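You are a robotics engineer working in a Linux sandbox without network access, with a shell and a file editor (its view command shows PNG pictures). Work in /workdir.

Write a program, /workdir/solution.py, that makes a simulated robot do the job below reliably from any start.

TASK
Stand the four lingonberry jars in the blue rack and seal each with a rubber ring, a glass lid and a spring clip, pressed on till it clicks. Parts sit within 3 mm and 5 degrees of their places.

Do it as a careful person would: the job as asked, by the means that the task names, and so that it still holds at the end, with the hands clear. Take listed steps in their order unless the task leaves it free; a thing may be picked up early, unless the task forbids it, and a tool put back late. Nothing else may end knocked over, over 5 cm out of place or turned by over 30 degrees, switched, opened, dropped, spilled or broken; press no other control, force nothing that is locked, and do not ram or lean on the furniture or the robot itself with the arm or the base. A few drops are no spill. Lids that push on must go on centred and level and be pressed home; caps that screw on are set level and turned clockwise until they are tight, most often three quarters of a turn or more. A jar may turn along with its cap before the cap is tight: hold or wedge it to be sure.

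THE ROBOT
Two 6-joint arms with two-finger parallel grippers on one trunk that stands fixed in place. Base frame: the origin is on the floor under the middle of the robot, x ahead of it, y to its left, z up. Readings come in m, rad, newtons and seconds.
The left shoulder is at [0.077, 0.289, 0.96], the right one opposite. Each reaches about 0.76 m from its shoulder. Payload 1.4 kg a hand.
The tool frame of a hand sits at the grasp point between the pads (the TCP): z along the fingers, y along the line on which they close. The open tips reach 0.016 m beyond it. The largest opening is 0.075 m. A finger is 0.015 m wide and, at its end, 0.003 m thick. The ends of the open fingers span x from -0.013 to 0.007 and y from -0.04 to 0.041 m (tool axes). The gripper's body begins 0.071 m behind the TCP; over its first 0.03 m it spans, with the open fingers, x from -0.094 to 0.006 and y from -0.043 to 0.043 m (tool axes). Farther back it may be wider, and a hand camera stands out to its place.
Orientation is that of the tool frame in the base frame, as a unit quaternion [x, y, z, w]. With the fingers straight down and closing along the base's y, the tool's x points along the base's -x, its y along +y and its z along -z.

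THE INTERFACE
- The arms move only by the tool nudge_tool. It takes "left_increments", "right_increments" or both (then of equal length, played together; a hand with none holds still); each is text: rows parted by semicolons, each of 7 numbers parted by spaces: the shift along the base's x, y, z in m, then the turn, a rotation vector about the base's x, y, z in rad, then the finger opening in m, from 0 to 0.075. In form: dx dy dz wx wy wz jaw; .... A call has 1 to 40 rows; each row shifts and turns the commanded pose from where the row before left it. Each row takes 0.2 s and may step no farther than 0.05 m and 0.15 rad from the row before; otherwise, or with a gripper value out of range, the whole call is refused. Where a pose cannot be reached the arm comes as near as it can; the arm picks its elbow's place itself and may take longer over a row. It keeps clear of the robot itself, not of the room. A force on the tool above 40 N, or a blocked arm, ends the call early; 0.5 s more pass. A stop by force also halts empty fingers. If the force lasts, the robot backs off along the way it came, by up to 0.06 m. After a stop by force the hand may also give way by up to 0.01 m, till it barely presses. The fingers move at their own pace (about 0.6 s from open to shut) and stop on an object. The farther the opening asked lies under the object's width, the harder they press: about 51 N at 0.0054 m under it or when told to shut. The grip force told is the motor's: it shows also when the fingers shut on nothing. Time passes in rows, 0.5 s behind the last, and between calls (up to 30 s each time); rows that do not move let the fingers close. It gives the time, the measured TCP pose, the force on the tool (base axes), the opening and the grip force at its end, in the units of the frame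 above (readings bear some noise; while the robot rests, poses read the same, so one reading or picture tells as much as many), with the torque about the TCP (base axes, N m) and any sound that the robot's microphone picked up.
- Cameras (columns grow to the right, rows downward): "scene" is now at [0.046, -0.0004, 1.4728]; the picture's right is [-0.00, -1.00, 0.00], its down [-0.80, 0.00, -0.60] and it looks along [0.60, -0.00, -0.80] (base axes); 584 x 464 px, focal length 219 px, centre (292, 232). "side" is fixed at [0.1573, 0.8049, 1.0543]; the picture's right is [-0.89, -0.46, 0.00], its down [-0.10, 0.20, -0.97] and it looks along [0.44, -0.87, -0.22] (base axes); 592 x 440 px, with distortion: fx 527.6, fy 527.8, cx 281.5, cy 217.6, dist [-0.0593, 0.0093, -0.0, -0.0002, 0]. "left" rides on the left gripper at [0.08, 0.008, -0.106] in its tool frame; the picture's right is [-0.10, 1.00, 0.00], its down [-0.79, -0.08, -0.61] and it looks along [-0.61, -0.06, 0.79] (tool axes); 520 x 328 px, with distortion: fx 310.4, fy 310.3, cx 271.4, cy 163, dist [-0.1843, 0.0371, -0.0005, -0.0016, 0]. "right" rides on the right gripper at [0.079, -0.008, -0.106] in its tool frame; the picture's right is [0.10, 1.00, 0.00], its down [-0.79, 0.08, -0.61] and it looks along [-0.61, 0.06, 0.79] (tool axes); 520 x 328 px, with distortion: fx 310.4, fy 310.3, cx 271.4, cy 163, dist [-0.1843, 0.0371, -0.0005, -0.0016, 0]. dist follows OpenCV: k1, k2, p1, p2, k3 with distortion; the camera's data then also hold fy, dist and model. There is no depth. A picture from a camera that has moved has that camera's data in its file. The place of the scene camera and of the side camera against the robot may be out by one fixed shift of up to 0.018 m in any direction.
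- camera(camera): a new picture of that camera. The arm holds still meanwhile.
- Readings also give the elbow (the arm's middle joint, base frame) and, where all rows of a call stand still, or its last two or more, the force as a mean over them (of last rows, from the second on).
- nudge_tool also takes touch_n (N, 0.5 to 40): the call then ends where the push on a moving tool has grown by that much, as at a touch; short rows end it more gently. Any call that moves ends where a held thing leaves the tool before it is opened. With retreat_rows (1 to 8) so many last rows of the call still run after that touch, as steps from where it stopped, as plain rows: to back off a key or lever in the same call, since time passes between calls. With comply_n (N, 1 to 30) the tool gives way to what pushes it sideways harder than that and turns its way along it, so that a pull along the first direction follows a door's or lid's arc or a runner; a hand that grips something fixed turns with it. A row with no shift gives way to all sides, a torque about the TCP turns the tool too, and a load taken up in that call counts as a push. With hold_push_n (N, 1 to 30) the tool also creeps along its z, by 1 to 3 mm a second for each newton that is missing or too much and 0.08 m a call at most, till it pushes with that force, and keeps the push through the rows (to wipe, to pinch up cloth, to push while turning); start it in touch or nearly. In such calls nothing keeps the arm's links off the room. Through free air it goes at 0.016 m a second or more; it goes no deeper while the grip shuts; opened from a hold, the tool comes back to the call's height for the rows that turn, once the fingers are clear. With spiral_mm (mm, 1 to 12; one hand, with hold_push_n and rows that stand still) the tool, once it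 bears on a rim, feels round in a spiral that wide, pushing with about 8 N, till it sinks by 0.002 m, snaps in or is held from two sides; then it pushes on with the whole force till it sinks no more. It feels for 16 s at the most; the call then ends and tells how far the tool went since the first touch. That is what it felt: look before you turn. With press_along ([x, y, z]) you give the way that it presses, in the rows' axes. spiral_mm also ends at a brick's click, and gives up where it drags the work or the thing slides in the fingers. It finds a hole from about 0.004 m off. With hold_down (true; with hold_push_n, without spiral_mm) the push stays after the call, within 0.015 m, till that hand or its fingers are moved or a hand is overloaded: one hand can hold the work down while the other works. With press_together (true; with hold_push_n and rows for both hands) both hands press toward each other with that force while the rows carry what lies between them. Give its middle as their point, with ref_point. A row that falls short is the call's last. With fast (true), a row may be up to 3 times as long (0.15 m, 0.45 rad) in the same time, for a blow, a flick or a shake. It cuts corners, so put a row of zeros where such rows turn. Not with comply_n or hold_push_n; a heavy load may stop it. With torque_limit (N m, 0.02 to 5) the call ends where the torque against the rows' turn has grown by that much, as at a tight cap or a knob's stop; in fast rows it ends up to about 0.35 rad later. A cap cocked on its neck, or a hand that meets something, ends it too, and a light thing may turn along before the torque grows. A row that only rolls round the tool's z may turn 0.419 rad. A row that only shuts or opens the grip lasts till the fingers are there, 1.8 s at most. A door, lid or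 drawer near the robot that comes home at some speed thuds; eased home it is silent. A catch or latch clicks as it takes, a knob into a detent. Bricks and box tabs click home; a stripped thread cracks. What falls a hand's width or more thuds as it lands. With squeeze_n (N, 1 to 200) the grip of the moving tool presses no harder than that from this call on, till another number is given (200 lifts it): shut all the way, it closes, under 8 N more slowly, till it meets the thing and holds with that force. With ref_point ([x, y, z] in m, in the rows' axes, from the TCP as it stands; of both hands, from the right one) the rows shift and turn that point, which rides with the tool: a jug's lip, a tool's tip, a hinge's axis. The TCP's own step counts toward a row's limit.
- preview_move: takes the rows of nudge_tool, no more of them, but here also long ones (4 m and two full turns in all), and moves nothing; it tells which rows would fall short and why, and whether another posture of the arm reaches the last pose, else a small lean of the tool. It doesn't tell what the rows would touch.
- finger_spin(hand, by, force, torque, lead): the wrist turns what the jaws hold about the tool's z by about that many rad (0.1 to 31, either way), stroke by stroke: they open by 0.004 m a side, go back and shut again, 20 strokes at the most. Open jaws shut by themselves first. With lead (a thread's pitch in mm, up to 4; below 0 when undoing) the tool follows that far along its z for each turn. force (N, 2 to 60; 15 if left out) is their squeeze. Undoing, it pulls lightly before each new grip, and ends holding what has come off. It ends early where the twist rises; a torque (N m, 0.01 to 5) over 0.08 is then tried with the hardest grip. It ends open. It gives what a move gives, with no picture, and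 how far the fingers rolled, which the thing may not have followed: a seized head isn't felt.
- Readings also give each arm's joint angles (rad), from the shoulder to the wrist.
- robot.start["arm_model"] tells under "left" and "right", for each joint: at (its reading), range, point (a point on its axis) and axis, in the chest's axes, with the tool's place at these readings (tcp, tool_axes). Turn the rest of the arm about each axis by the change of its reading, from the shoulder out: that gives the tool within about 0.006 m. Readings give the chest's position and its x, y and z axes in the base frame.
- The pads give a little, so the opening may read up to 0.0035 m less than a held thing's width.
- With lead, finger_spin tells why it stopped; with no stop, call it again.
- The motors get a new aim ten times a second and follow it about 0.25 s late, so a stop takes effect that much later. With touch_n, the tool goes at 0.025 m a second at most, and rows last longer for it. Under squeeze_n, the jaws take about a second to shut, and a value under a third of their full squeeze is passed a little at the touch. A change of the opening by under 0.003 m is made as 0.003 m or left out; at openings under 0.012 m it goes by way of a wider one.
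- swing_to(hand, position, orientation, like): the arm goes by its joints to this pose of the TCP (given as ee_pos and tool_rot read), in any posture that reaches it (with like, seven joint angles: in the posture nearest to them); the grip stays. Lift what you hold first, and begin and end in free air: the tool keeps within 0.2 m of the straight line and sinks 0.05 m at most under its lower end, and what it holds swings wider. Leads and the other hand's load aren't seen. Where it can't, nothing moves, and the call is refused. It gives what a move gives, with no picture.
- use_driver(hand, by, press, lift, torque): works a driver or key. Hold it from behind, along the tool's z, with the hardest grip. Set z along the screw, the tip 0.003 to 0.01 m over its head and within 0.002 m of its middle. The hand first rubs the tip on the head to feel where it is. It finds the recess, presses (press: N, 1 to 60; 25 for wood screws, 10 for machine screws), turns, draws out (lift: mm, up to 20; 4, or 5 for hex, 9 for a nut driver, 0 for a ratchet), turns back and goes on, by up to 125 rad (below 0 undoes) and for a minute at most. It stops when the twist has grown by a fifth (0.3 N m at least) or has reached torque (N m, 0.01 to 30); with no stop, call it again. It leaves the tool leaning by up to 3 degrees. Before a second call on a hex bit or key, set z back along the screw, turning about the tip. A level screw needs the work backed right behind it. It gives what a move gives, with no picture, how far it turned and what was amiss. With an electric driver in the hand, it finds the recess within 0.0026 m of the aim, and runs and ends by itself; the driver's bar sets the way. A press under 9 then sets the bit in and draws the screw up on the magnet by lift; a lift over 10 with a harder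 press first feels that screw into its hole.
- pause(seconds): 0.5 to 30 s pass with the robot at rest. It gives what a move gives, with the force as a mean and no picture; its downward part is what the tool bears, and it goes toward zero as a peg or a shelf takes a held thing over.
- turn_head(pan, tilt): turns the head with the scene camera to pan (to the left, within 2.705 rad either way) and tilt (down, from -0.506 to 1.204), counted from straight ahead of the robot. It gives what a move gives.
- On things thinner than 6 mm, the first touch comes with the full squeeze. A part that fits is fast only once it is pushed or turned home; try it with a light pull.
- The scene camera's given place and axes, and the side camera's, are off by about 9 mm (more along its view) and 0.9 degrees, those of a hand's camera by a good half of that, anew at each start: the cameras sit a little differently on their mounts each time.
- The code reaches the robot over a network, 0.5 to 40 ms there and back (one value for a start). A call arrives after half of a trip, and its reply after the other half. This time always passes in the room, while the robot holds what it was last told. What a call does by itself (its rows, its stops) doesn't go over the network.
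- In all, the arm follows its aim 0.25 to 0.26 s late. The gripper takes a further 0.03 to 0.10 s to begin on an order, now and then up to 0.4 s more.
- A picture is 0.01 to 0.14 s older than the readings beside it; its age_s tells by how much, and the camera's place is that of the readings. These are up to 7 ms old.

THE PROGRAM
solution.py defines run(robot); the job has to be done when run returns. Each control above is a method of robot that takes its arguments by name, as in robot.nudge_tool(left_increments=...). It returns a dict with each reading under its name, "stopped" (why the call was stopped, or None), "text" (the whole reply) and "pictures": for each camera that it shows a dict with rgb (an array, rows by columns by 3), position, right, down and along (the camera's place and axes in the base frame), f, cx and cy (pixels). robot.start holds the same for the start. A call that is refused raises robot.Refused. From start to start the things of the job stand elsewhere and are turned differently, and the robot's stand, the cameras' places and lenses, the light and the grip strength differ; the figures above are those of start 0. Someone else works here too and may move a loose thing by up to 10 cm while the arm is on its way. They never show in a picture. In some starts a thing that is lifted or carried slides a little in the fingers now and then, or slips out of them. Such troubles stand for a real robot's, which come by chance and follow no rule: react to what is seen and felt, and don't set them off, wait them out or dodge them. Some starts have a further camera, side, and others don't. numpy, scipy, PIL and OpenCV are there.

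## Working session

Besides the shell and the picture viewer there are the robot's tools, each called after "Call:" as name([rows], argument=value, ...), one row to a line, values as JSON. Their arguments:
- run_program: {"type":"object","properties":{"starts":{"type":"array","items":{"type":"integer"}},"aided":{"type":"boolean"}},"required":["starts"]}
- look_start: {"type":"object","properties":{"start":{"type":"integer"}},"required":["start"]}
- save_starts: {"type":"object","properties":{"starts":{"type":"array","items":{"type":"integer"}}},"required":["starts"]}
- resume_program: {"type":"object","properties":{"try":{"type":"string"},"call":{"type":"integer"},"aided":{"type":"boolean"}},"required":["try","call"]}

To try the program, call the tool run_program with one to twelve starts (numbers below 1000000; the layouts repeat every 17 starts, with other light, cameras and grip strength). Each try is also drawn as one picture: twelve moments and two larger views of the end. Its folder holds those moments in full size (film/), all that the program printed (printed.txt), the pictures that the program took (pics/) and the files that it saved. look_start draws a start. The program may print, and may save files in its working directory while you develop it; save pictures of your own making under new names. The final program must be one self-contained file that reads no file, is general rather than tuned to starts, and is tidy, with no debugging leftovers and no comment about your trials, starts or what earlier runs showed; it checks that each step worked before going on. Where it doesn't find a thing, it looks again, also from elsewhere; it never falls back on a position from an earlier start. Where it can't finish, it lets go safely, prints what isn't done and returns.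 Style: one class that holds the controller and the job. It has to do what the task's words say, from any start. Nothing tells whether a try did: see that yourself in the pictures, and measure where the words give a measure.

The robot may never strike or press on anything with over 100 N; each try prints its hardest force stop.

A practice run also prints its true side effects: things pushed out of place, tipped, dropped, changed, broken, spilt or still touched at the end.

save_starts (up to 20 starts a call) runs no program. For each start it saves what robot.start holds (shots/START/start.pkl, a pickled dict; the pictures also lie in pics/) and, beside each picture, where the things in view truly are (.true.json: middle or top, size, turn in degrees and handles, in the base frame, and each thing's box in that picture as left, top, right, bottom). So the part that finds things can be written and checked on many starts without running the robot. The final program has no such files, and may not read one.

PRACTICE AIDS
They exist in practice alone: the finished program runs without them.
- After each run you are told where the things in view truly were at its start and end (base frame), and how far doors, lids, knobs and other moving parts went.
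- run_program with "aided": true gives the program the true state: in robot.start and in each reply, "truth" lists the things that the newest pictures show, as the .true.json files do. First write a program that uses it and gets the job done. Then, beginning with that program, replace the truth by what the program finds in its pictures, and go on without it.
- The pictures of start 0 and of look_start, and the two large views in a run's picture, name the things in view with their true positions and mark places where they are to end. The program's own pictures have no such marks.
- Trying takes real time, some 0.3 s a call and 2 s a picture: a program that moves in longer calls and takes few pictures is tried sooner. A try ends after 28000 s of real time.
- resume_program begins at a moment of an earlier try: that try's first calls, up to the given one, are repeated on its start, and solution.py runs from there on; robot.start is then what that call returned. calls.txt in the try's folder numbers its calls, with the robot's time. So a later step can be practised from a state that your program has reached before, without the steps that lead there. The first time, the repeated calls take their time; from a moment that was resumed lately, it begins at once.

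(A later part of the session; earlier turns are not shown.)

```bash
cd /workdir && cat src/c_arm.py
```

```text
# ---------------------------------------------------------------- the controller and the job

class Preserver:
    def __init__(self, robot):
        self.robot = robot
        self.reading = robot.start
        self.heard = ""
        self.rack = None
        self.rack_sightings = []
        self.things = []
        self.pegs = []
        self.wells = [Record(place=place, stack=[]) for place in well_places()]
        self.arms = [self.make_arm("left", 1), self.make_arm("right", -1)]

    def make_arm(self, name, side):
        arm = Record(name=name, side=side, flaws=np.zeros(15), bias=np.zeros(6), free_bias=np.zeros(6), jaw=OPEN,
                     load=None, parked=False)
        position, frame = arm.command = arm.aim = self.measured(arm)
        view = arm.blank = make_view(self.robot.start["pictures"][name])
        arm.mount = (view.origin - position) @ frame, frame.T @ view.axes
        return arm

    # ------------------------------------------------------------ moving

    def measured(self, arm):
        return np.array(self.reading[arm.name + "_ee_pos"]), from_quaternion(self.reading[arm.name + "_tool_rot"])

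    def joints(self, arm):
        return inverse(arm.side, *self.measured(arm))[0]

    def pose(self, arm):
        """Where the tool truly is, as far as the arm's flaws are known."""
        return true_pose(arm.side, self.joints(arm), arm.flaws)

    def opening(self, arm):
        return self.reading[arm.name + "_gripper_width"]

    def motor_angles(self, arm, position, frame):
        q = inverse(arm.side, position - arm.flaws[12:], frame)[0]
        return q - joint_errors(arm.side, q, arm.flaws)

    def slack(self, arm, position, frame):
        """How far, in about rad, a pose lies within the arm's reach; below zero it lies outside."""
        q, stretch = inverse(arm.side, position - arm.flaws[12:], frame)
        q = q - joint_errors(arm.side, q, arm.flaws)
        to_stretch = min(q[2], np.pi) - FOREARM_BEND - 0.3 if stretch > 0 else -1
        return min(np.min(q - JOINT_LOW) - 0.04, np.min(JOINT_HIGH - q) - 0.04, to_stretch)

    def send(self, arm, targets, jaws=None, **options):
        """Plays one row for each set of motor angles. Tells whether all of them ran."""
        rows, arm.parked = [], False
        position, frame = arm.command
        for q, jaw in zip(targets, jaws or [arm.jaw] * len(targets)):
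            new_position, new_frame = forward(arm.side, q)
            step = np.r_[new_position - position, turn_between(frame, new_frame)]
            parts = int(max(np.linalg.norm(step[:3]) / 0.049, np.linalg.norm(step[3:]) / 0.148)) + 1
            rows += [" ".join(f"{value:.6f}" for value in (*step / parts, jaw))] * parts
            position, frame, arm.jaw = new_position, new_frame, jaw
        for first in range(0, len(rows), 40):
            self.reading = self.robot.nudge_tool(**{arm.name + "_increments": ";".join(rows[first:first + 40])}, **options)
            self.heard += "".join(line for line in self.reading["text"].splitlines() if line.startswith("heard"))
            if self.reading["stopped"] or "out of reach" in self.reading["text"]:
                arm.command, arm.aim = self.measured(arm), self.pose(arm)
                return False
        arm.command = position, frame
        return True

    def grip(self, arm, jaw, force=200):
        return self.send(arm, [inverse(arm.side, *arm.command)[0]], [jaw], squeeze_n=force)

    def line(self, arm, position, frame, step):
        """Motor angles along the straight line from the present aim to a new one."""
        start, start_frame = arm.aim
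        rotation = turn_between(start_frame, frame)
        count = int(max(np.linalg.norm(position - start) / step, np.linalg.norm(rotation) / 0.08)) + 1
        arm.aim = position, frame
        return [self.motor_angles(arm, start + (position - start) * share, turn(rotation * share) @ start_frame)
                for share in np.arange(1, count + 1) / count]

    def glide(self, arm, position, frame=None, step=0.005, settle=True):
        """A precise straight move. A small dither keeps the joints from sticking. In free air it then fades out, and
        what is left between aim and reading is made up for in later moves."""
        path = self.line(arm, position, arm.aim[1] if frame is None else frame, step)
        goal, shake = path[-1], dither(arm.side, path[-1])
        sizes = [1.15] * len(path) + list(FADE if settle else FADE[-2:]) + [0]
        path += [goal] * (len(sizes) - len(path))
        done = self.send(arm, [q + arm.bias + shake * size * (-1) ** i for i, (q, size) in enumerate(zip(path, sizes))])
        if done and settle:
            arm.bias = np.clip(arm.bias + 0.8 * (goal - self.joints(arm)), -0.04, 0.04)
        return done

    def pushed(self, arm, path):
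        """The path from the present reading, with each moving joint led by its dead band."""
        lead = np.abs(dither(arm.side, path[0])) * np.clip((path[-1] - path[0]) / 0.002, -1, 1)
        return [q + arm.bias + 0.8 * lead for q in path[1:]]

    def slide(self, arm, shift, step=0.015):
        """A smooth straight move without dither."""
        start = self.motor_angles(arm, *arm.aim)
        return self.send(arm, self.pushed(arm, [start] + self.line(arm, arm.aim[0] + shift, arm.aim[1], step)))

    def slide_to(self, arm, position, frame):
        """A quick straight move."""
        return self.send(arm, [q + arm.bias for q in self.line(arm, position, frame, 0.025)])

    def sweep(self, arm, poses):
        """Motor angles through these poses, even in the joints and short enough for one row each."""
        corners = [self.motor_angles(arm, *pose) for pose in poses]
        path = []
        for first, second in zip(corners, corners[1:]):
            (start, start_frame), (end, end_frame) = forward(arm.side, first), forward(arm.side, second)
            count = int(max(np.linalg.norm(end - start) / 0.035, np.linalg.norm(turn_between(start_frame, end_frame)) / 0.13,
                            np.abs(second - first).max() / 0.13)) + 1
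            path += [first + (second - first) * i / count for i in range(1, count + 1)]
        return path

    def raised(self, arm, pose, height):
        """The pose lifted to at least this height, and drawn toward the arm's own circle as far as needed."""
        position, frame = pose
        position = flat(position) + UP * max(position[2], height)
        outward = unit(flat(position - shoulder(arm.side)))
        inward = outward * np.sign(apart(position, shoulder(arm.side)) - 0.3)
        for back in np.arange(0, 0.15, 0.01):
            if self.slack(arm, position - inward * back, frame) > 0:
                return position - inward * back, frame
        return pose

    def travel(self, arm, position, frame):
        """A quick move through free air, as low as the things on the table allow."""
        start, goal = arm.aim, (position, frame)
        obstacles = self.obstacles()
        wanted = min([0.025] + [self.room(arm, *pose, obstacles) - 0.002 for pose in (start, goal)])
        options = []
        for height in np.arange(min(start[0][2], position[2]), 1.01, 0.015).tolist() + [1.01]:
            corners = [start, self.raised(arm, start, height), self.raised(arm, goal, height), goal]
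            path = self.sweep(arm, corners)
            poses = [true_pose(arm.side, q, arm.flaws) for q in path]
            room = min(self.room(arm, *pose, obstacles)
                       - min(0.025, wanted + 0.5 * min(apart(pose[0], start[0]), apart(pose[0], position)))
                       for pose in poses)
            options.append((room, path))
            if room >= 0:
                break
        arm.aim = goal
        path = max(options, key=lambda option: option[0])[1]
        return self.send(arm, [q + arm.bias for q in path])

    def park(self, arm):
        position = np.array([0.27, 0.46 * arm.side, 0.99])
        arm.parked = arm.parked or self.travel(arm, position, hand_frame(bearing(arm.side, position), 0))

    def make_way(self, arm):
        """Parks the other arm."""
        self.park(self.arms[arm.side > 0])

    def holds(self, arm):
        if arm.load is None:
            return False
        narrowest, widest = PARTS[arm.load.thing.kind].widths
        return narrowest < self.opening(arm) < widest

    def check(self, arm, done=True):
        """Gives up the present move if the load is gone or the arm was stopped."""
        if arm.load and not self.holds(arm):
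            raise RuntimeError(f"the {arm.load.thing.kind} is not in the hand")
        if not done:
            raise RuntimeError(f"the arm was stopped: {self.reading['stopped'] or 'out of reach'}")

    def steady(self, arm, position, frame, tolerance=0.001):
        """Glides to a pose in free air until the readings agree with it."""
        for _ in range(3):
            self.check(arm, self.glide(arm, position, frame, 0.008))
            miss = self.pose(arm)[0] - position
            if np.linalg.norm(miss * (1, 1, 0.6)) < tolerance:
                break
        arm.free_bias = arm.bias

    def rise(self, arm, height):
        """Lifts the hand straight up, drawing it in where the arm would not reach."""
        self.check(arm, self.slide(arm, UP * 0.02, 0.012))
        position = self.raised(arm, arm.aim, arm.aim[0][2] + height - 0.02)[0]
        self.check(arm, self.slide(arm, position - arm.aim[0], 0.02))

    # ------------------------------------------------------------ room for the hand

    def obstacles(self, *without):
        """Upright cylinders (x, y, radius, top) that the hand has to keep clear of, save these things and their pegs."""
        found = [(*shoulder(arm.side)[:2], 0.065, 1.05) for arm in self.arms]
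        if self.rack and all(apart(thing.position, self.rack.position) > PLATE_RADIUS for thing in without):
            found.append((*self.rack.position[:2], PLATE_RADIUS, PLATE + 0.034))
        found += [(*peg[:2], 0.024, ON_PUCK + 0.005) for peg in self.pegs
                  if not any(is_on_peg(thing) and apart(thing.position, peg) < 0.03 for thing in without)]
        without += tuple(arm.load.thing for arm in self.arms if arm.load)
        for thing in self.things:
            if not any(thing is other for other in without):
                points = points_of(thing)
                middle = points.mean(0)
                found.append((*middle[:2], np.linalg.norm((points - middle)[:, :2], axis=1).max(), points[:, 2].max()))
        return np.array(found)

    def room(self, arm, position, frame, obstacles, opening=None):
        """The least gap to the obstacles, the boards and the robot's base plate: of the hand as it is, with its load,
        or of the bare hand at a given opening."""
        points = [HAND] + finger_points(arm.jaw if opening is None else opening)
        if arm.load and opening is None:
            points.append(arm.load.position + BODY[arm.load.thing.kind] @ arm.load.frame.T)
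        points = position + np.vstack(points) @ frame.T
        beside = np.linalg.norm(points[:, None, :2] - obstacles[:, :2], axis=2) - obstacles[:, 2]
        gaps = np.maximum(beside, points[:, 2:] - obstacles[:, 3])
        return min(gaps.min(), np.maximum(points[:, 0] - BASE_FRONT, points[:, 2] - BASE_TOP).min(),
                   points[:len(HAND), 2].min() - BOARD)

    # ------------------------------------------------------------ looking

    def picture(self, arm):
        """A picture of the hand's camera, placed in the room by the arm's true pose."""
        view = make_view(self.robot.camera(camera=arm.name)["pictures"][arm.name])
        view.joints, view.opening = self.joints(arm), self.opening(arm)
        return self.placed(arm, view)

    def placed(self, arm, view):
        position, frame = view.tool = true_pose(arm.side, view.joints, arm.flaws)
        view.origin, view.axes = position + frame @ arm.mount[0], frame @ arm.mount[1]
        view.hidden = np.zeros_like(view.hidden)
        for points in finger_points(view.opening) + [PALM]:
            paint(view.hidden, view, position + points @ frame.T)
        view.hidden = cv2.dilate(view.hidden, np.ones((9, 9), np.uint8))
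        return view

    def masked(self, arm, view, things=()):
        """The picture without the hand's load and these things."""
        hidden = np.zeros_like(view.hidden)
        for thing in things:
            paint(hidden, view, points_of(thing))
        if arm.load:
            points = view.tool[0] + (arm.load.position + BODY[arm.load.thing.kind] @ arm.load.frame.T) @ view.tool[1].T
            paint(hidden, view, points)
        return changed(view, hidden=view.hidden | cv2.dilate(hidden, np.ones((5, 5), np.uint8)))

    def toward(self, arm, view, place):
        """The picture without the load and the things that stand between the camera and a place."""
        return self.masked(arm, view, [thing for thing in self.things if apart(thing.position, place) > 0.045
                                       and apart(thing.position, view.origin) < apart(place, view.origin)
                                       and not (arm.load and thing is arm.load.thing)])

    def look_near(self, arm, position, frame, points):
        """Takes a picture of some points from near a pose and turned like it, so that the arm's errors are the same."""
        obstacles, options = self.obstacles(), []
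        for shift in product((0, 0.04), (0, -0.04, 0.04, -0.075, 0.075), (-0.065, -0.1, -0.135), (0, 0.035)):
            look = self.raised(arm, (position + frame @ shift[:3] + UP * shift[3], frame), 0)
            if self.slack(arm, *look) > 0:
                view = self.placed(arm, changed(arm.blank, joints=self.motor_angles(arm, *look), opening=arm.jaw))
                view = self.toward(arm, view, points.mean(0))
                options.append((8 * np.linalg.norm(look[0] - position) - 2.5 * in_sight(view, project(view, points)).mean()
                                - 100 * min(self.room(arm, *look, obstacles), 0.022), look))
        if not options:
            raise RuntimeError("there is no place to look from")
        look = min(options, key=lambda option: option[0])[1]
        self.check(arm, self.travel(arm, *look) and self.glide(arm, *look))
        return self.picture(arm)

    def vantage(self, arm, target, distance, yaw, lean):
        """The pose from which the target shows above the fingertips in the hand's picture."""
        frame = hand_frame(bearing(arm.side, target) + yaw, lean)
        origin, axes = arm.mount
        return target - frame @ (origin + distance * unit(axes[:, 2] - 0.22 * axes[:, 1])), frame

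    def look_at(self, arm, target, distance, yaw=0.0, lean=0.0, lowest=0.86):
        """Takes a picture of a place, from as near to the wished yaw and lean as the arm can get."""
        self.make_way(arm)
        options = []
        obstacles = self.obstacles()
        for more_yaw in np.arange(-90, 91, 15) * DEG:
            for more_lean in np.arange(-30, 41, 5) * DEG:
                for farther in (0, 0.03, 0.06, 0.1):
                    position, frame = self.vantage(arm, target, distance + farther, yaw + more_yaw, lean + more_lean)
                    cost = abs(more_yaw) + 2 * abs(more_lean) + 8 * farther
                    if position[2] >= lowest and self.slack(arm, position, frame) > 0:
                        options.append((cost, position, frame))
        for _, position, frame in sorted(options, key=lambda option: option[0]):
            eye = position + frame @ arm.mount[0]
            edge = eye[0] + (target[0] - 0.05 - eye[0]) * max(eye[2] - BASE_TOP, 0) / (eye[2] - target[2])
            if edge > BASE_FRONT and self.room(arm, position, frame, obstacles) > 0.03:
                self.travel(arm, position, frame)
                self.grip(arm, arm.jaw)
                return self.picture(arm)
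        return None

    # ------------------------------------------------------------ calibration

    def find_fingers(self, arm, views):
        """Finds how the camera truly sits on the hand, from where the open fingers show."""
        view = changed(views[0], rgb=np.max([view.rgb for view in views], 0), origin=arm.mount[0], axes=arm.mount[1],
                       hidden=np.zeros_like(views[0].hidden))
        found = align([view], finger_outline(OPEN), np.zeros(3), np.eye(3), [0.008] * 6, (40, 30, 20, 14, 8, 5, 3, 2, 2))
        if found.fit > 0.6:
            arm.mount = (view.origin - found.position) @ found.frame, found.frame.T @ view.axes
        return found.fit > 0.6

    def calibrate(self):
        """Fits both arms' flaws, and the rack's place, to all sightings of the rack."""
        def rack_pose(x):
            return np.array([x[30], x[31], PLATE]), turn(UP * x[32])

        def residual(x):
            rack, rack_frame = rack_pose(x)
            errors = []
            for arm, q, offset, relative in self.rack_sightings:
                position, frame = true_pose(arm.side, q, x[:15] if arm.side > 0 else x[15:30])
                camera = frame @ arm.mount[1]
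                seen = turn(UP * round(turn_between(camera @ relative, rack_frame)[2] / (np.pi / 2)) * np.pi / 2)
                seen = seen @ camera @ relative
                errors += [(position + frame @ arm.mount[0] + camera @ offset - rack) / MM,
                           np.cross(rack_frame.T, seen.T).sum(0) / 2 / 0.004]
            return np.concatenate(errors)

        spread = np.r_[np.tile([0.03] * 6 + [0.05] * 6 + [0.005] * 3, 2), 1, 1, 1]
        x = np.r_[self.arms[0].flaws, self.arms[1].flaws, self.rack.position[:2], turn_between(np.eye(3), self.rack.frame)[2]]
        for scale in (30, 5, 1, 1):
            x = solve(residual, x, spread, scale, 1)
        self.rack.position, self.rack.frame = rack_pose(x)
        for arm, flaws in zip(self.arms, (x[:15], x[15:30])):
            aim = self.motor_angles(arm, *arm.aim)
            arm.flaws = flaws
            arm.aim = true_pose(arm.side, aim, flaws)

    def learn_arm(self, arm):
        """Looks at the rack from several postures to learn how far the arm truly lies from its readings."""
        fingers_found, views, count = False, [], 0
        postures = [(0, 0, 0.33), (45, -10, 0.3), (-45, 10, 0.3), (0, 25, 0.33), (0, -15, 0.3), (20, 10, 0.36), (-20, 0, 0.36)]
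        for yaw, lean, distance in postures:
            view = self.look_at(arm, self.rack.position, distance, yaw * DEG, lean * DEG, 0.88 if count else 0.92)
            if view is None:
                continue
            views.append(view)
            if len(views) <= 3 or not fingers_found:
                fingers_found = self.find_fingers(arm, views)
            found = find_rack(self.placed(arm, view), self.rack.position)
            if found:
                if not self.rack_sightings:
                    self.rack.frame = turn(UP * turn_between(np.eye(3), found.frame)[2])
                self.rack_sightings.append((arm, view.joints, (found.position - view.origin) @ view.axes,
                                            view.axes.T @ found.frame))
                self.calibrate()
                count += 1
            if count >= 4 and fingers_found:
                return True
        return count >= 2 and fingers_found

    def spot_rack(self):
        """Finds the rack's rough place with the head's camera."""
        for pan, tilt in ((0, 1.05), (0.3, 1.2), (-0.3, 1.2), (0, 0.85)):
            self.reading = self.robot.turn_head(pan=pan, tilt=tilt)
            middle = blue_disc(make_view(self.robot.camera(camera="scene")["pictures"]["scene"]), X * 0.4, 0.45)
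            if middle is not None:
                self.rack = Record(position=middle, frame=np.eye(3))
                return True
        return False
```

```bash
cd /workdir && cat src/d_find.py src/d_plan.py src/d_take.py
```

```text
    # ------------------------------------------------------------ knowing where things are

    def loose(self, kind):
        return [thing for thing in self.things if thing.kind == kind and thing.well is None]

    def forget(self, thing):
        self.things = [other for other in self.things if other is not thing]

    def notice(self, view, kinds=("ring", "lid", "jar", "clip")):
        """Adds the loose parts that a picture shows to those already known."""
        for kind in kinds:
            for place in suspects(view, kind)[:8]:
                pixel = project(view, place)
                rivals = [thing for thing in self.things if thing.kind != kind and thing.score > PARTS[thing.kind].sure + 0.1]
                if apart(place, self.rack.position) < PLATE_RADIUS + 0.01 or any(
                        apart(on_level(view, pixel, top_of(thing)[2]), top_of(thing)) < 0.03 for thing in rivals):
                    continue
                found = locate(view, kind, resting_poses(kind, place), 0.03 if kind == "jar" else 0.012, 4)
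                if is_credible(view, found) and TABLE - 0.02 < found.position[2] < TABLE + 0.045:
                    self.remember(found)

    def remember(self, found):
        """Of two sightings in one place, the surer one stands."""
        def margin(thing):
            return thing.score - PARTS[thing.kind].sure

        same = [thing for thing in self.things if thing.well is None
                and apart(top_of(thing), top_of(found)) < (0.045 if thing.kind == found.kind else 0.025)]
        if all(margin(found) > margin(thing) for thing in same):
            for thing in same:
                self.forget(thing)
            self.things.append(changed(found, well=None, tried=[], missed=False, loosened=0))
            self.update(self.things[-1], found)

    def update(self, thing, found):
        thing.position, thing.frame, thing.score = found.position, found.frame, found.score
        if is_on_peg(thing) and is_level(thing.frame):
            self.pegs = [peg for peg in self.pegs if apart(peg, thing.position) > 0.05] + [thing.position]

    def sight_again(self, arm, view, thing, radius):
        """Fits a loose part near where it is known to be. Tells whether it is there."""
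        view = self.toward(arm, view, thing.position)
        found = locate(view, thing.kind, [(thing.position, thing.frame)] + resting_poses(thing.kind, middle_of(thing)), radius)
        if is_credible(view, found):
            self.update(thing, at_rest([view], found, (TABLE, BOARD, ON_PUCK) if thing.kind == "ring" else (TABLE, BOARD)))
        return is_credible(view, found)

    def survey(self, arm, spots, distance=0.36):
        for spot in spots:
            view = self.look_at(arm, np.array([max(spot[0], 0.26), spot[1], PLATE]), distance, 0, -15 * DEG, 0.9)
            if view:
                self.notice(view)

    def survey_side(self, arm, round_):
        """Looks over one side of the table; each round does so from other places."""
        spots = (((-0.08, 0.33), (0.03, 0.38), (0.14, 0.3)),
                 ((-0.1, 0.2), (0.08, 0.2), (0.16, 0.42), (0.0, 0.5), (-0.13, 0.45)),
                 ((-0.16, 0.3), (-0.03, 0.28), (0.08, 0.33), (0.2, 0.33), (0.08, 0.52), (-0.14, 0.05), (0.14, 0.05)))[round_]
        self.survey(arm, [self.rack.position[:2] + (x, y * arm.side) for x, y in spots], 0.36 - 0.03 * round_)

    def search(self, kind, count, rounds):
        """Looks round until this many loose parts of a kind are known. The side with fewer of them comes first."""
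        for round_ in rounds:
            for arm in sorted(self.arms, key=lambda arm: sum((thing.position[1] - self.rack.position[1]) * arm.side > 0
                                                             for thing in self.things if thing.kind == kind)):
                if len(self.loose(kind)) < count:
                    self.survey_side(arm, round_)

    def seat(self, well, kind):
        return flat(self.rack.position + self.rack.frame @ well.place) + UP * PARTS[kind].seat

    def move_rack(self, position, frame):
        """Takes the rack, and what stands in it, to be at this pose."""
        self.rack.position, self.rack.frame = flat(position) + UP * PLATE, levelled(frame)
        for well in self.wells:
            for thing in well.stack:
                thing.position = self.seat(well, thing.kind)

    def sight_rack(self, arm, view, *more):
        """Fits the rack near where it is known to stand, or gives None."""
        view = self.masked(arm, view, [thing for well in self.wells for thing in well.stack] + list(more))
        _, position, frame = slide_over(view, rack_outline, [(self.rack.position, self.rack.frame)], 0.015)[0]
        found = align([view], rack_outline, position, frame, [0.01, 0.01, 0.0005, 0.003, 0.003, 0.1], (6, 4, 3, 2, 2))
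        return found if found.fit > 0.5 and found.seen > 60 else None

    def sight_jar(self, arm, view, well):
        """Fits the jar in a well, with what is already on it, or gives None."""
        outline, seat = stack_outline(len(well.stack)), self.seat(well, "jar")
        view = self.toward(arm, view, seat)
        guess = slide_over(view, outline, [(seat, np.eye(3))], 0.02)[0][1]
        found = fit_part([view], "jar", guess, np.eye(3), [0.005, 0.005, 0.001, 0.003, 0.003, 0.001], outline)
        return found if found.score > 0.45 else None

    def find_rack_again(self):
        """Finds the rack, with whatever stands in it, after it has been moved. A free hand does the looking."""
        def outline(eye):
            return rack_outline(eye) + [(points + place, *rest) for well in self.wells if well.stack
                                        for place in [well.place + UP * (PARTS["jar"].seat - PLATE)]
                                        for points, *rest in stack_outline(len(well.stack))(eye - place)]

        arm = min(self.arms, key=lambda arm: 2 * bool(arm.load) + arm.parked)
        for distance, yaw in ((0.36, 0), (0.42, 35), (0.42, -35)):
            view = self.look_at(arm, self.rack.position, distance, yaw * DEG, -10 * DEG, 0.94)
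            middle = view and blue_disc(view, self.rack.position, 0.2)
            if middle is None:
                continue
            middle = align([view], plate_outline, middle, np.eye(3), [0.02, 0.02] + [0.001] * 4, (16, 10, 6, 4)).position
            poses = [(middle, self.rack.frame @ turn(UP * yaw)) for yaw in np.arange(-44, 45, 2) * DEG]
            self.move_rack(*slide_over(view, outline, poses, 0.01)[0][1:])
            found = self.sight_rack(arm, view)
            if found:
                self.move_rack(found.position, found.frame)
                return True
        return False

    # ------------------------------------------------------------ planning

    def pose_cost(self, arm, position, frame, obstacles, opening):
        """How awkward a tool pose is: near the arm's limits, near other things, or near the card behind the rack."""
        slack = min(self.slack(arm, position, frame), self.slack(arm, position + UP * 0.025, frame))
        if slack < 0:
            return np.inf
        cramp = max(0.02 - self.room(arm, position, frame, obstacles, opening), 0)
        tips = position + np.vstack([points[5:8] for points in finger_points(opening)]) @ frame.T
        body = position + HAND @ frame.T
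        behind = np.max(body[:, 0] - 0.2 * (body[:, 2] - TABLE)) - max(self.rack.position[0] + 0.14, position[0] + 0.03)
        return (max(1 - slack / 0.2, 0) ** 2 + (cramp / 0.01) ** 2 + 100 * max(cramp - 0.018, 0) / 0.01
                + (max(TABLE - 0.004 - tips[:, 2].min(), 0) / 0.002) ** 2 + (max(behind, 0) / 0.03) ** 2)

    def best_yaw(self, arm, place, pose_at, obstacles, opening, dislike=lambda yaw: 0):
        """The least cost of the pose `pose_at(yaw)` near this place, and its yaw."""
        best = (np.inf, 0.0)
        if apart(place, shoulder(arm.side)) < 0.72:
            for offset in sorted(np.arange(-120, 121, 15) * DEG, key=abs):
                yaw = bearing(arm.side, place) + offset
                cost = 0.5 * offset ** 2 + dislike(yaw)
                if cost < best[0]:
                    best = min(best, (cost + self.pose_cost(arm, *pose_at(yaw), obstacles, opening), yaw))
        return best

    def take_pose(self, thing, yaw, lean, side):
        """The grasp on a part. A ring that is stuck on its peg is taken as it will hang once it has been loosened."""
        position, axis = thing.position, thing.frame[:, 2]
        if is_stuck(thing):
            low = -side * across(yaw)
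            position, axis = position + low * HANG_SHIFT, unit(UP + low * HANG_SLOPE)
        return grasp_pose(PARTS[thing.kind].tips, position, axis, yaw, lean, side)

    def take_options(self, arm, thing):
        """For each way to hold a part, the cost and the yaw of the best grasp. Yaws already tried cost more."""
        if is_lying(thing):
            return [(self.lying_grasp(arm, thing)[0], 0.0)] * len(LEANS)

        def dislike(yaw, side):
            cost = sum(max(np.cos(2 * (yaw - old)), 0) for old in thing.tried)
            if side and not is_level(thing.frame) and not is_stuck(thing):
                below_top = 1 + side * across(yaw) @ unit(flat(thing.frame[:, 2]))
                cost += 8 * below_top ** 2 + 100 * (below_top > 0.55)
            return cost

        obstacles = self.obstacles(thing, *self.beneath(thing))
        return [self.best_yaw(arm, thing.position, lambda yaw: self.take_pose(thing, yaw, lean, side), obstacles,
                              PARTS[thing.kind].approach, lambda yaw: dislike(yaw, side))
                for side, lean in product(PARTS[thing.kind].sides, LEANS)]

    def beneath(self, thing):
        return [other for well in self.wells for other in well.stack if apart(other.position, thing.position) < 0.03]

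    def put_options(self, arm, kind, well):
        part, seat, obstacles = PARTS[kind], self.seat(well, kind), self.obstacles(*well.stack)
        return [self.best_yaw(arm, seat, lambda yaw: grasp_pose(part.tips, seat, UP, yaw, lean, side), obstacles, part.approach)
                for side, lean in product(part.sides, LEANS)]

    def best_move(self, arm, thing, well, takes, puts):
        moves = [Record(arm=arm, thing=thing, well=well, yaw=take[1], lean=lean, side=side,
                        cost=min(take[0] + put[0] + ((lean - 8 * DEG) / (20 * DEG)) ** 2, 1e4))
                 for take, put, (side, lean) in zip(takes, puts, product(PARTS[thing.kind].sides, LEANS))]
        return min(moves, key=lambda move: move.cost)

    def next_move(self, kind, wells):
        """Shares the loose parts of a kind out among these wells, and gives the move that should come first."""
        things = sorted(self.loose(kind), key=lambda thing: 0.05 * len(thing.tried) - thing.score)[:len(wells)]
        puts = [[self.put_options(arm, kind, well) for arm in self.arms] for well in wells]
        moves = []
        for thing in things:
            takes = [self.take_options(arm, thing) for arm in self.arms]
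            moves.append([min((self.best_move(arm, thing, well, *options) for arm, *options in zip(self.arms, takes, put)),
                              key=lambda move: move.cost) for well, put in zip(wells, puts)])
        shares = [[row[i] for row, i in zip(moves, order)] for order in permutations(range(len(wells)), len(things))]
        share = [move for move in min(shares, key=lambda share: sum(move.cost for move in share)) if move.cost < AWKWARD]
        return min(share, default=None, key=lambda move: 2 * move.arm.parked + 0.3 * move.cost + 0.4 * len(move.thing.tried)
                   - 3 * (apart(move.thing.position, move.arm.aim[0]) < 0.09)
                   - 8 * apart(self.seat(move.well, kind), shoulder(move.arm.side)))

    def lying_grasp(self, arm, jar):
        """The cost and the pose of the best grasp across the flange of a jar that lies on its side."""
        axis, obstacles, best = jar.frame[:, 2], self.obstacles(jar), (np.inf, None)
        options = [((lean / (25 * DEG)) ** 2 + (roll / (15 * DEG)) ** 2 + (skew / (8 * DEG)) ** 2,
                    turn(axis * roll) @ hand_frame(np.arctan2(axis[1], axis[0]) + way + skew, lean))
                   for way in (0, np.pi) for skew in np.array([-16, -8, 0, 8, 16]) * DEG
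                   for lean in np.arange(-30, 46, 7.5) * DEG for roll in np.arange(-30, 31, 6) * DEG]
        for cost, frame in sorted(options, key=lambda option: option[0]):
            if cost < best[0]:
                pose = top_of(jar) - frame @ PIVOT, frame
                best = min(best, (cost + self.pose_cost(arm, *pose, obstacles, OPEN), pose), key=lambda option: option[0])
        return best

    def pinch_pose(self, arms, place, tips, along, obstacles):
        """The best arm and pose for a pinch across something round, as nearly as may be along this direction."""
        options = []
        for arm, lean in product(arms, LEANS):
            cost, yaw = self.best_yaw(arm, place, lambda yaw: grasp_pose(tips, place, UP, yaw, lean), obstacles, OPEN,
                                      lambda yaw: 8 * (1 - (across(yaw) @ along) ** 2))
            options.append((cost + (lean / (20 * DEG)) ** 2 + arm.parked, arm, *grasp_pose(tips, place, UP, yaw, lean)))
        cost, arm, position, frame = min(options, key=lambda option: option[0])
        if cost > AWKWARD:
            raise RuntimeError("there is no good way to pinch the ring")
        return arm, position, frame

    def put_pose(self, arm, seat, yaw):
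        """The tool pose that holds the load level on this seat."""
        frame = turn(UP * yaw) @ FINGERS_DOWN @ tilt_to(-arm.load.frame[:, 2]).T
        return seat - frame @ arm.load.position, frame

    def put_yaw(self, arm, seat, obstacles):
        kind = arm.load.thing.kind
        cost, yaw = self.best_yaw(arm, seat, lambda yaw: self.put_pose(arm, seat, yaw), obstacles, PARTS[kind].approach)
        if cost > AWKWARD:
            raise RuntimeError(f"the {kind} can't be brought there as it lies in the hand")
        return yaw

    # ------------------------------------------------------------ taking a part

    def plan_again(self, move):
        """Plans the grasp for where the part is now known to be, and gives its pose."""
        arm, thing = move.arm, move.thing
        if is_lying(thing):
            cost, pose = self.lying_grasp(arm, thing)
        else:
            best = self.best_move(arm, thing, move.well, self.take_options(arm, thing), self.put_options(arm, thing.kind, move.well))
            move.yaw, move.lean, move.side = best.yaw, best.lean, best.side
            cost, pose = best.cost, self.take_pose(thing, move.yaw, move.lean, move.side)
        if cost > AWKWARD:
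            raise RuntimeError(f"there is no good way to take the {thing.kind}")
        return pose

    def look_over(self, arm, thing, pose):
        """Looks at a loose part from just over a grasp or, failing that, from above. Forgets it if it isn't there."""
        arm.jaw = OPEN
        if not is_lying(thing) and self.sight_again(arm, self.look_near(arm, *pose, points_of(thing)), thing, 0.02):
            return
        view = self.look_at(arm, middle_of(thing), 0.25, 0, -10 * DEG)
        if not view or not self.sight_again(arm, view, thing, 0.025):
            self.forget(thing)
            self.survey(arm, [thing.position], 0.38)
            raise RuntimeError(f"the {thing.kind} is not where it was")

    def close_look(self, move):
        """Looks at the part until the picture and the planned grasp agree. Gives the grasp's pose."""
        thing, pose = move.thing, self.plan_again(move)
        for _ in range(3):
            self.look_over(move.arm, thing, pose)
            earlier, pose = pose, self.plan_again(move)
            if np.linalg.norm(pose[0] - earlier[0]) < 0.02 and np.linalg.norm(turn_between(earlier[1], pose[1])) < 22 * DEG:
                break
        return pose

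    def reach_in(self, arm, position, frame, opening, depth=0.03):
        """Brings the fingers round something, along their own length."""
        arm.jaw = opening
        over = position - frame[:, 2] * depth
        if np.linalg.norm(turn_between(arm.aim[1], frame)) > 5 * DEG or apart(arm.aim[0], over) > 0.03:
            self.check(arm, self.travel(arm, *self.raised(arm, (over - frame[:, 2] * 0.015, frame), 0)))
        self.steady(arm, over, frame, 0.002)
        self.check(arm, self.glide(arm, position, settle=False))

    def pinch_lightly(self, arm):
        """Closes the fingers on a ring till they press with a few newtons."""
        opening = RING_PINCH
        for _ in range(4):
            self.grip(arm, opening + 0.0035)
            self.grip(arm, opening)
            force = self.reading[arm.name + "_grasp_force"]
            if 0.7 < force < 6.5:
                break
            if force < 30:
                opening += 0.0002 * np.sign(force - 3)

    def loosen(self, move):
        """Lifts a ring off its seat and leaves it hanging aslant on the peg, so that a finger gets inside it.
        The ring is rigid round the peg and soft above it, and only a light pinch gets it from one to the other."""
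        arm, ring = move.arm, move.thing
        low = -move.side * across(move.yaw)
        along = low if is_level(ring.frame) else unit(np.cross(UP, ring.frame[:, 2]))
        _, position, frame = self.pinch_pose([arm], flat(ring.position) + UP * ON_PUCK, -0.012, along, self.obstacles(ring))
        self.look_over(arm, ring, (position + UP * 0.012, frame))
        _, position, frame = self.pinch_pose([arm], flat(ring.position) + UP * ON_PUCK, -0.012, frame[:, 1], self.obstacles(ring))
        self.reach_in(arm, position, frame, OPEN, 0.024)
        self.pinch_lightly(arm)
        self.slide(arm, UP * 0.012, 0.0021)
        self.slide(arm, UP * (position[2] + 0.021 - arm.aim[0][2]), 0.003)
        self.slide(arm, frame[:, 1] * np.sign(frame[:, 1] @ low) * HANG_SHIFT, 0.0031)
        self.grip(arm, OPEN)
        self.slide(arm, UP * 0.015)
        ring.missed = False
        ring.tried, ring.loosened = [], ring.loosened + 1
        self.look_over(arm, ring, (position + UP * 0.012, frame))

    def take(self, move):
        arm, thing, part = move.arm, move.thing, PARTS[move.thing.kind]
        position, frame = self.close_look(move)
        if is_stuck(thing):
            raise RuntimeError("the ring has slipped back onto its seat")
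        thing.tried.append(move.yaw)
        thing.missed = True
        self.reach_in(arm, position, frame, part.approach, 0.02 if move.side else 0.03)
        position, frame = self.pose(arm)
        offset = (thing.position - position) @ frame
        self.grip(arm, 0, 5 if is_lying(thing) else part.force)
        arm.load = Record(thing=thing, position=offset * (1, abs(move.side), 1), frame=frame.T @ thing.frame)
        self.check(arm)
        if thing.kind == "clip":
            self.grip(arm, 0)
        self.rise(arm, 0.085 if is_lying(thing) else 0.05)
        if is_lying(thing):
            self.swing_upright(arm, move.lean)
        self.see_load(arm, self.picture(arm))
        thing.missed = False

    def see_load(self, arm, view, pitches=(-10 * DEG, 0, 10 * DEG)):
        """Finds how the load lies in the hand. It stays between the pads, but may have slid and turned there."""
        load, kind = arm.load, arm.load.thing.kind
        self.check(arm)
        tool, tool_frame = view.tool
        rolls, spread = ((-12 * DEG, 0, 12 * DEG), [0.004, 0.003, 0.004, 0.1, 0.1, 0.05]) if kind == "ring" else (
            (0,), [0.004, 0.001, 0.004, 0.02, 0.1, 0.05])
        turns = [turn(Y * pitch) @ turn(X * roll) for pitch, roll in product(pitches, rolls)]
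        poses = [(tool + tool_frame @ (PAD + each @ (load.position - PAD)) - UP * drop, tool_frame @ each @ load.frame)
                 for each, drop in product(turns, (0, 0.005, 0.01))]
        in_hand = changed(view, origin=arm.mount[0], axes=arm.mount[1])
        options = [fit_part([in_hand], kind, (position - tool) @ tool_frame, tool_frame.T @ frame, spread)
                   for _, position, frame in slide_over(view, OUTLINE[kind], poses, 0.008)[:4]]
        options.append(fit_part([in_hand], kind, load.position, load.frame, spread))
        found = max(options, key=lambda found: found.score + 0.03 * (found is options[-1]))
        if found.score > 0.6 * PARTS[kind].sure:
            load.position, load.frame = found.position, found.frame
        return found

    def swing_upright(self, arm, lean):
        """A jar that is held lightly by its flange hangs some way off upright, where friction stops it. Turning the hand
        on beyond that sets how it hangs in the hand; then a firm grip keeps it so."""
        self.see_load(arm, self.picture(arm), np.arange(-110, 111, 8) * DEG)
        position, frame = self.pose(arm)
        axis = frame @ arm.load.frame[:, 2]
        lag = abs(np.arcsin(axis @ unit(np.cross(frame[:, 1], UP))))
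        held_at = np.arctan2(-arm.load.frame[0, 2], -arm.load.frame[2, 2])
        wound = lean - lag * np.sign(held_at - lean)
        outward = unit(flat(position - shoulder(arm.side)))
        position = shoulder(arm.side) + outward * 0.4
        yaw = bearing(arm.side, position)
        options = [(flat(position) + UP * 0.91, hand_frame(yaw, wound + (lean - wound) * share)) for share in np.arange(0, 1, 0.1)]
        self.check(arm, self.travel(arm, *next(pose for pose in options if self.slack(arm, *pose) > 0)))
        self.grip(arm, 0, PARTS["jar"].force)
        self.see_load(arm, self.picture(arm), np.arange(-70, 71, 7) * DEG)
```

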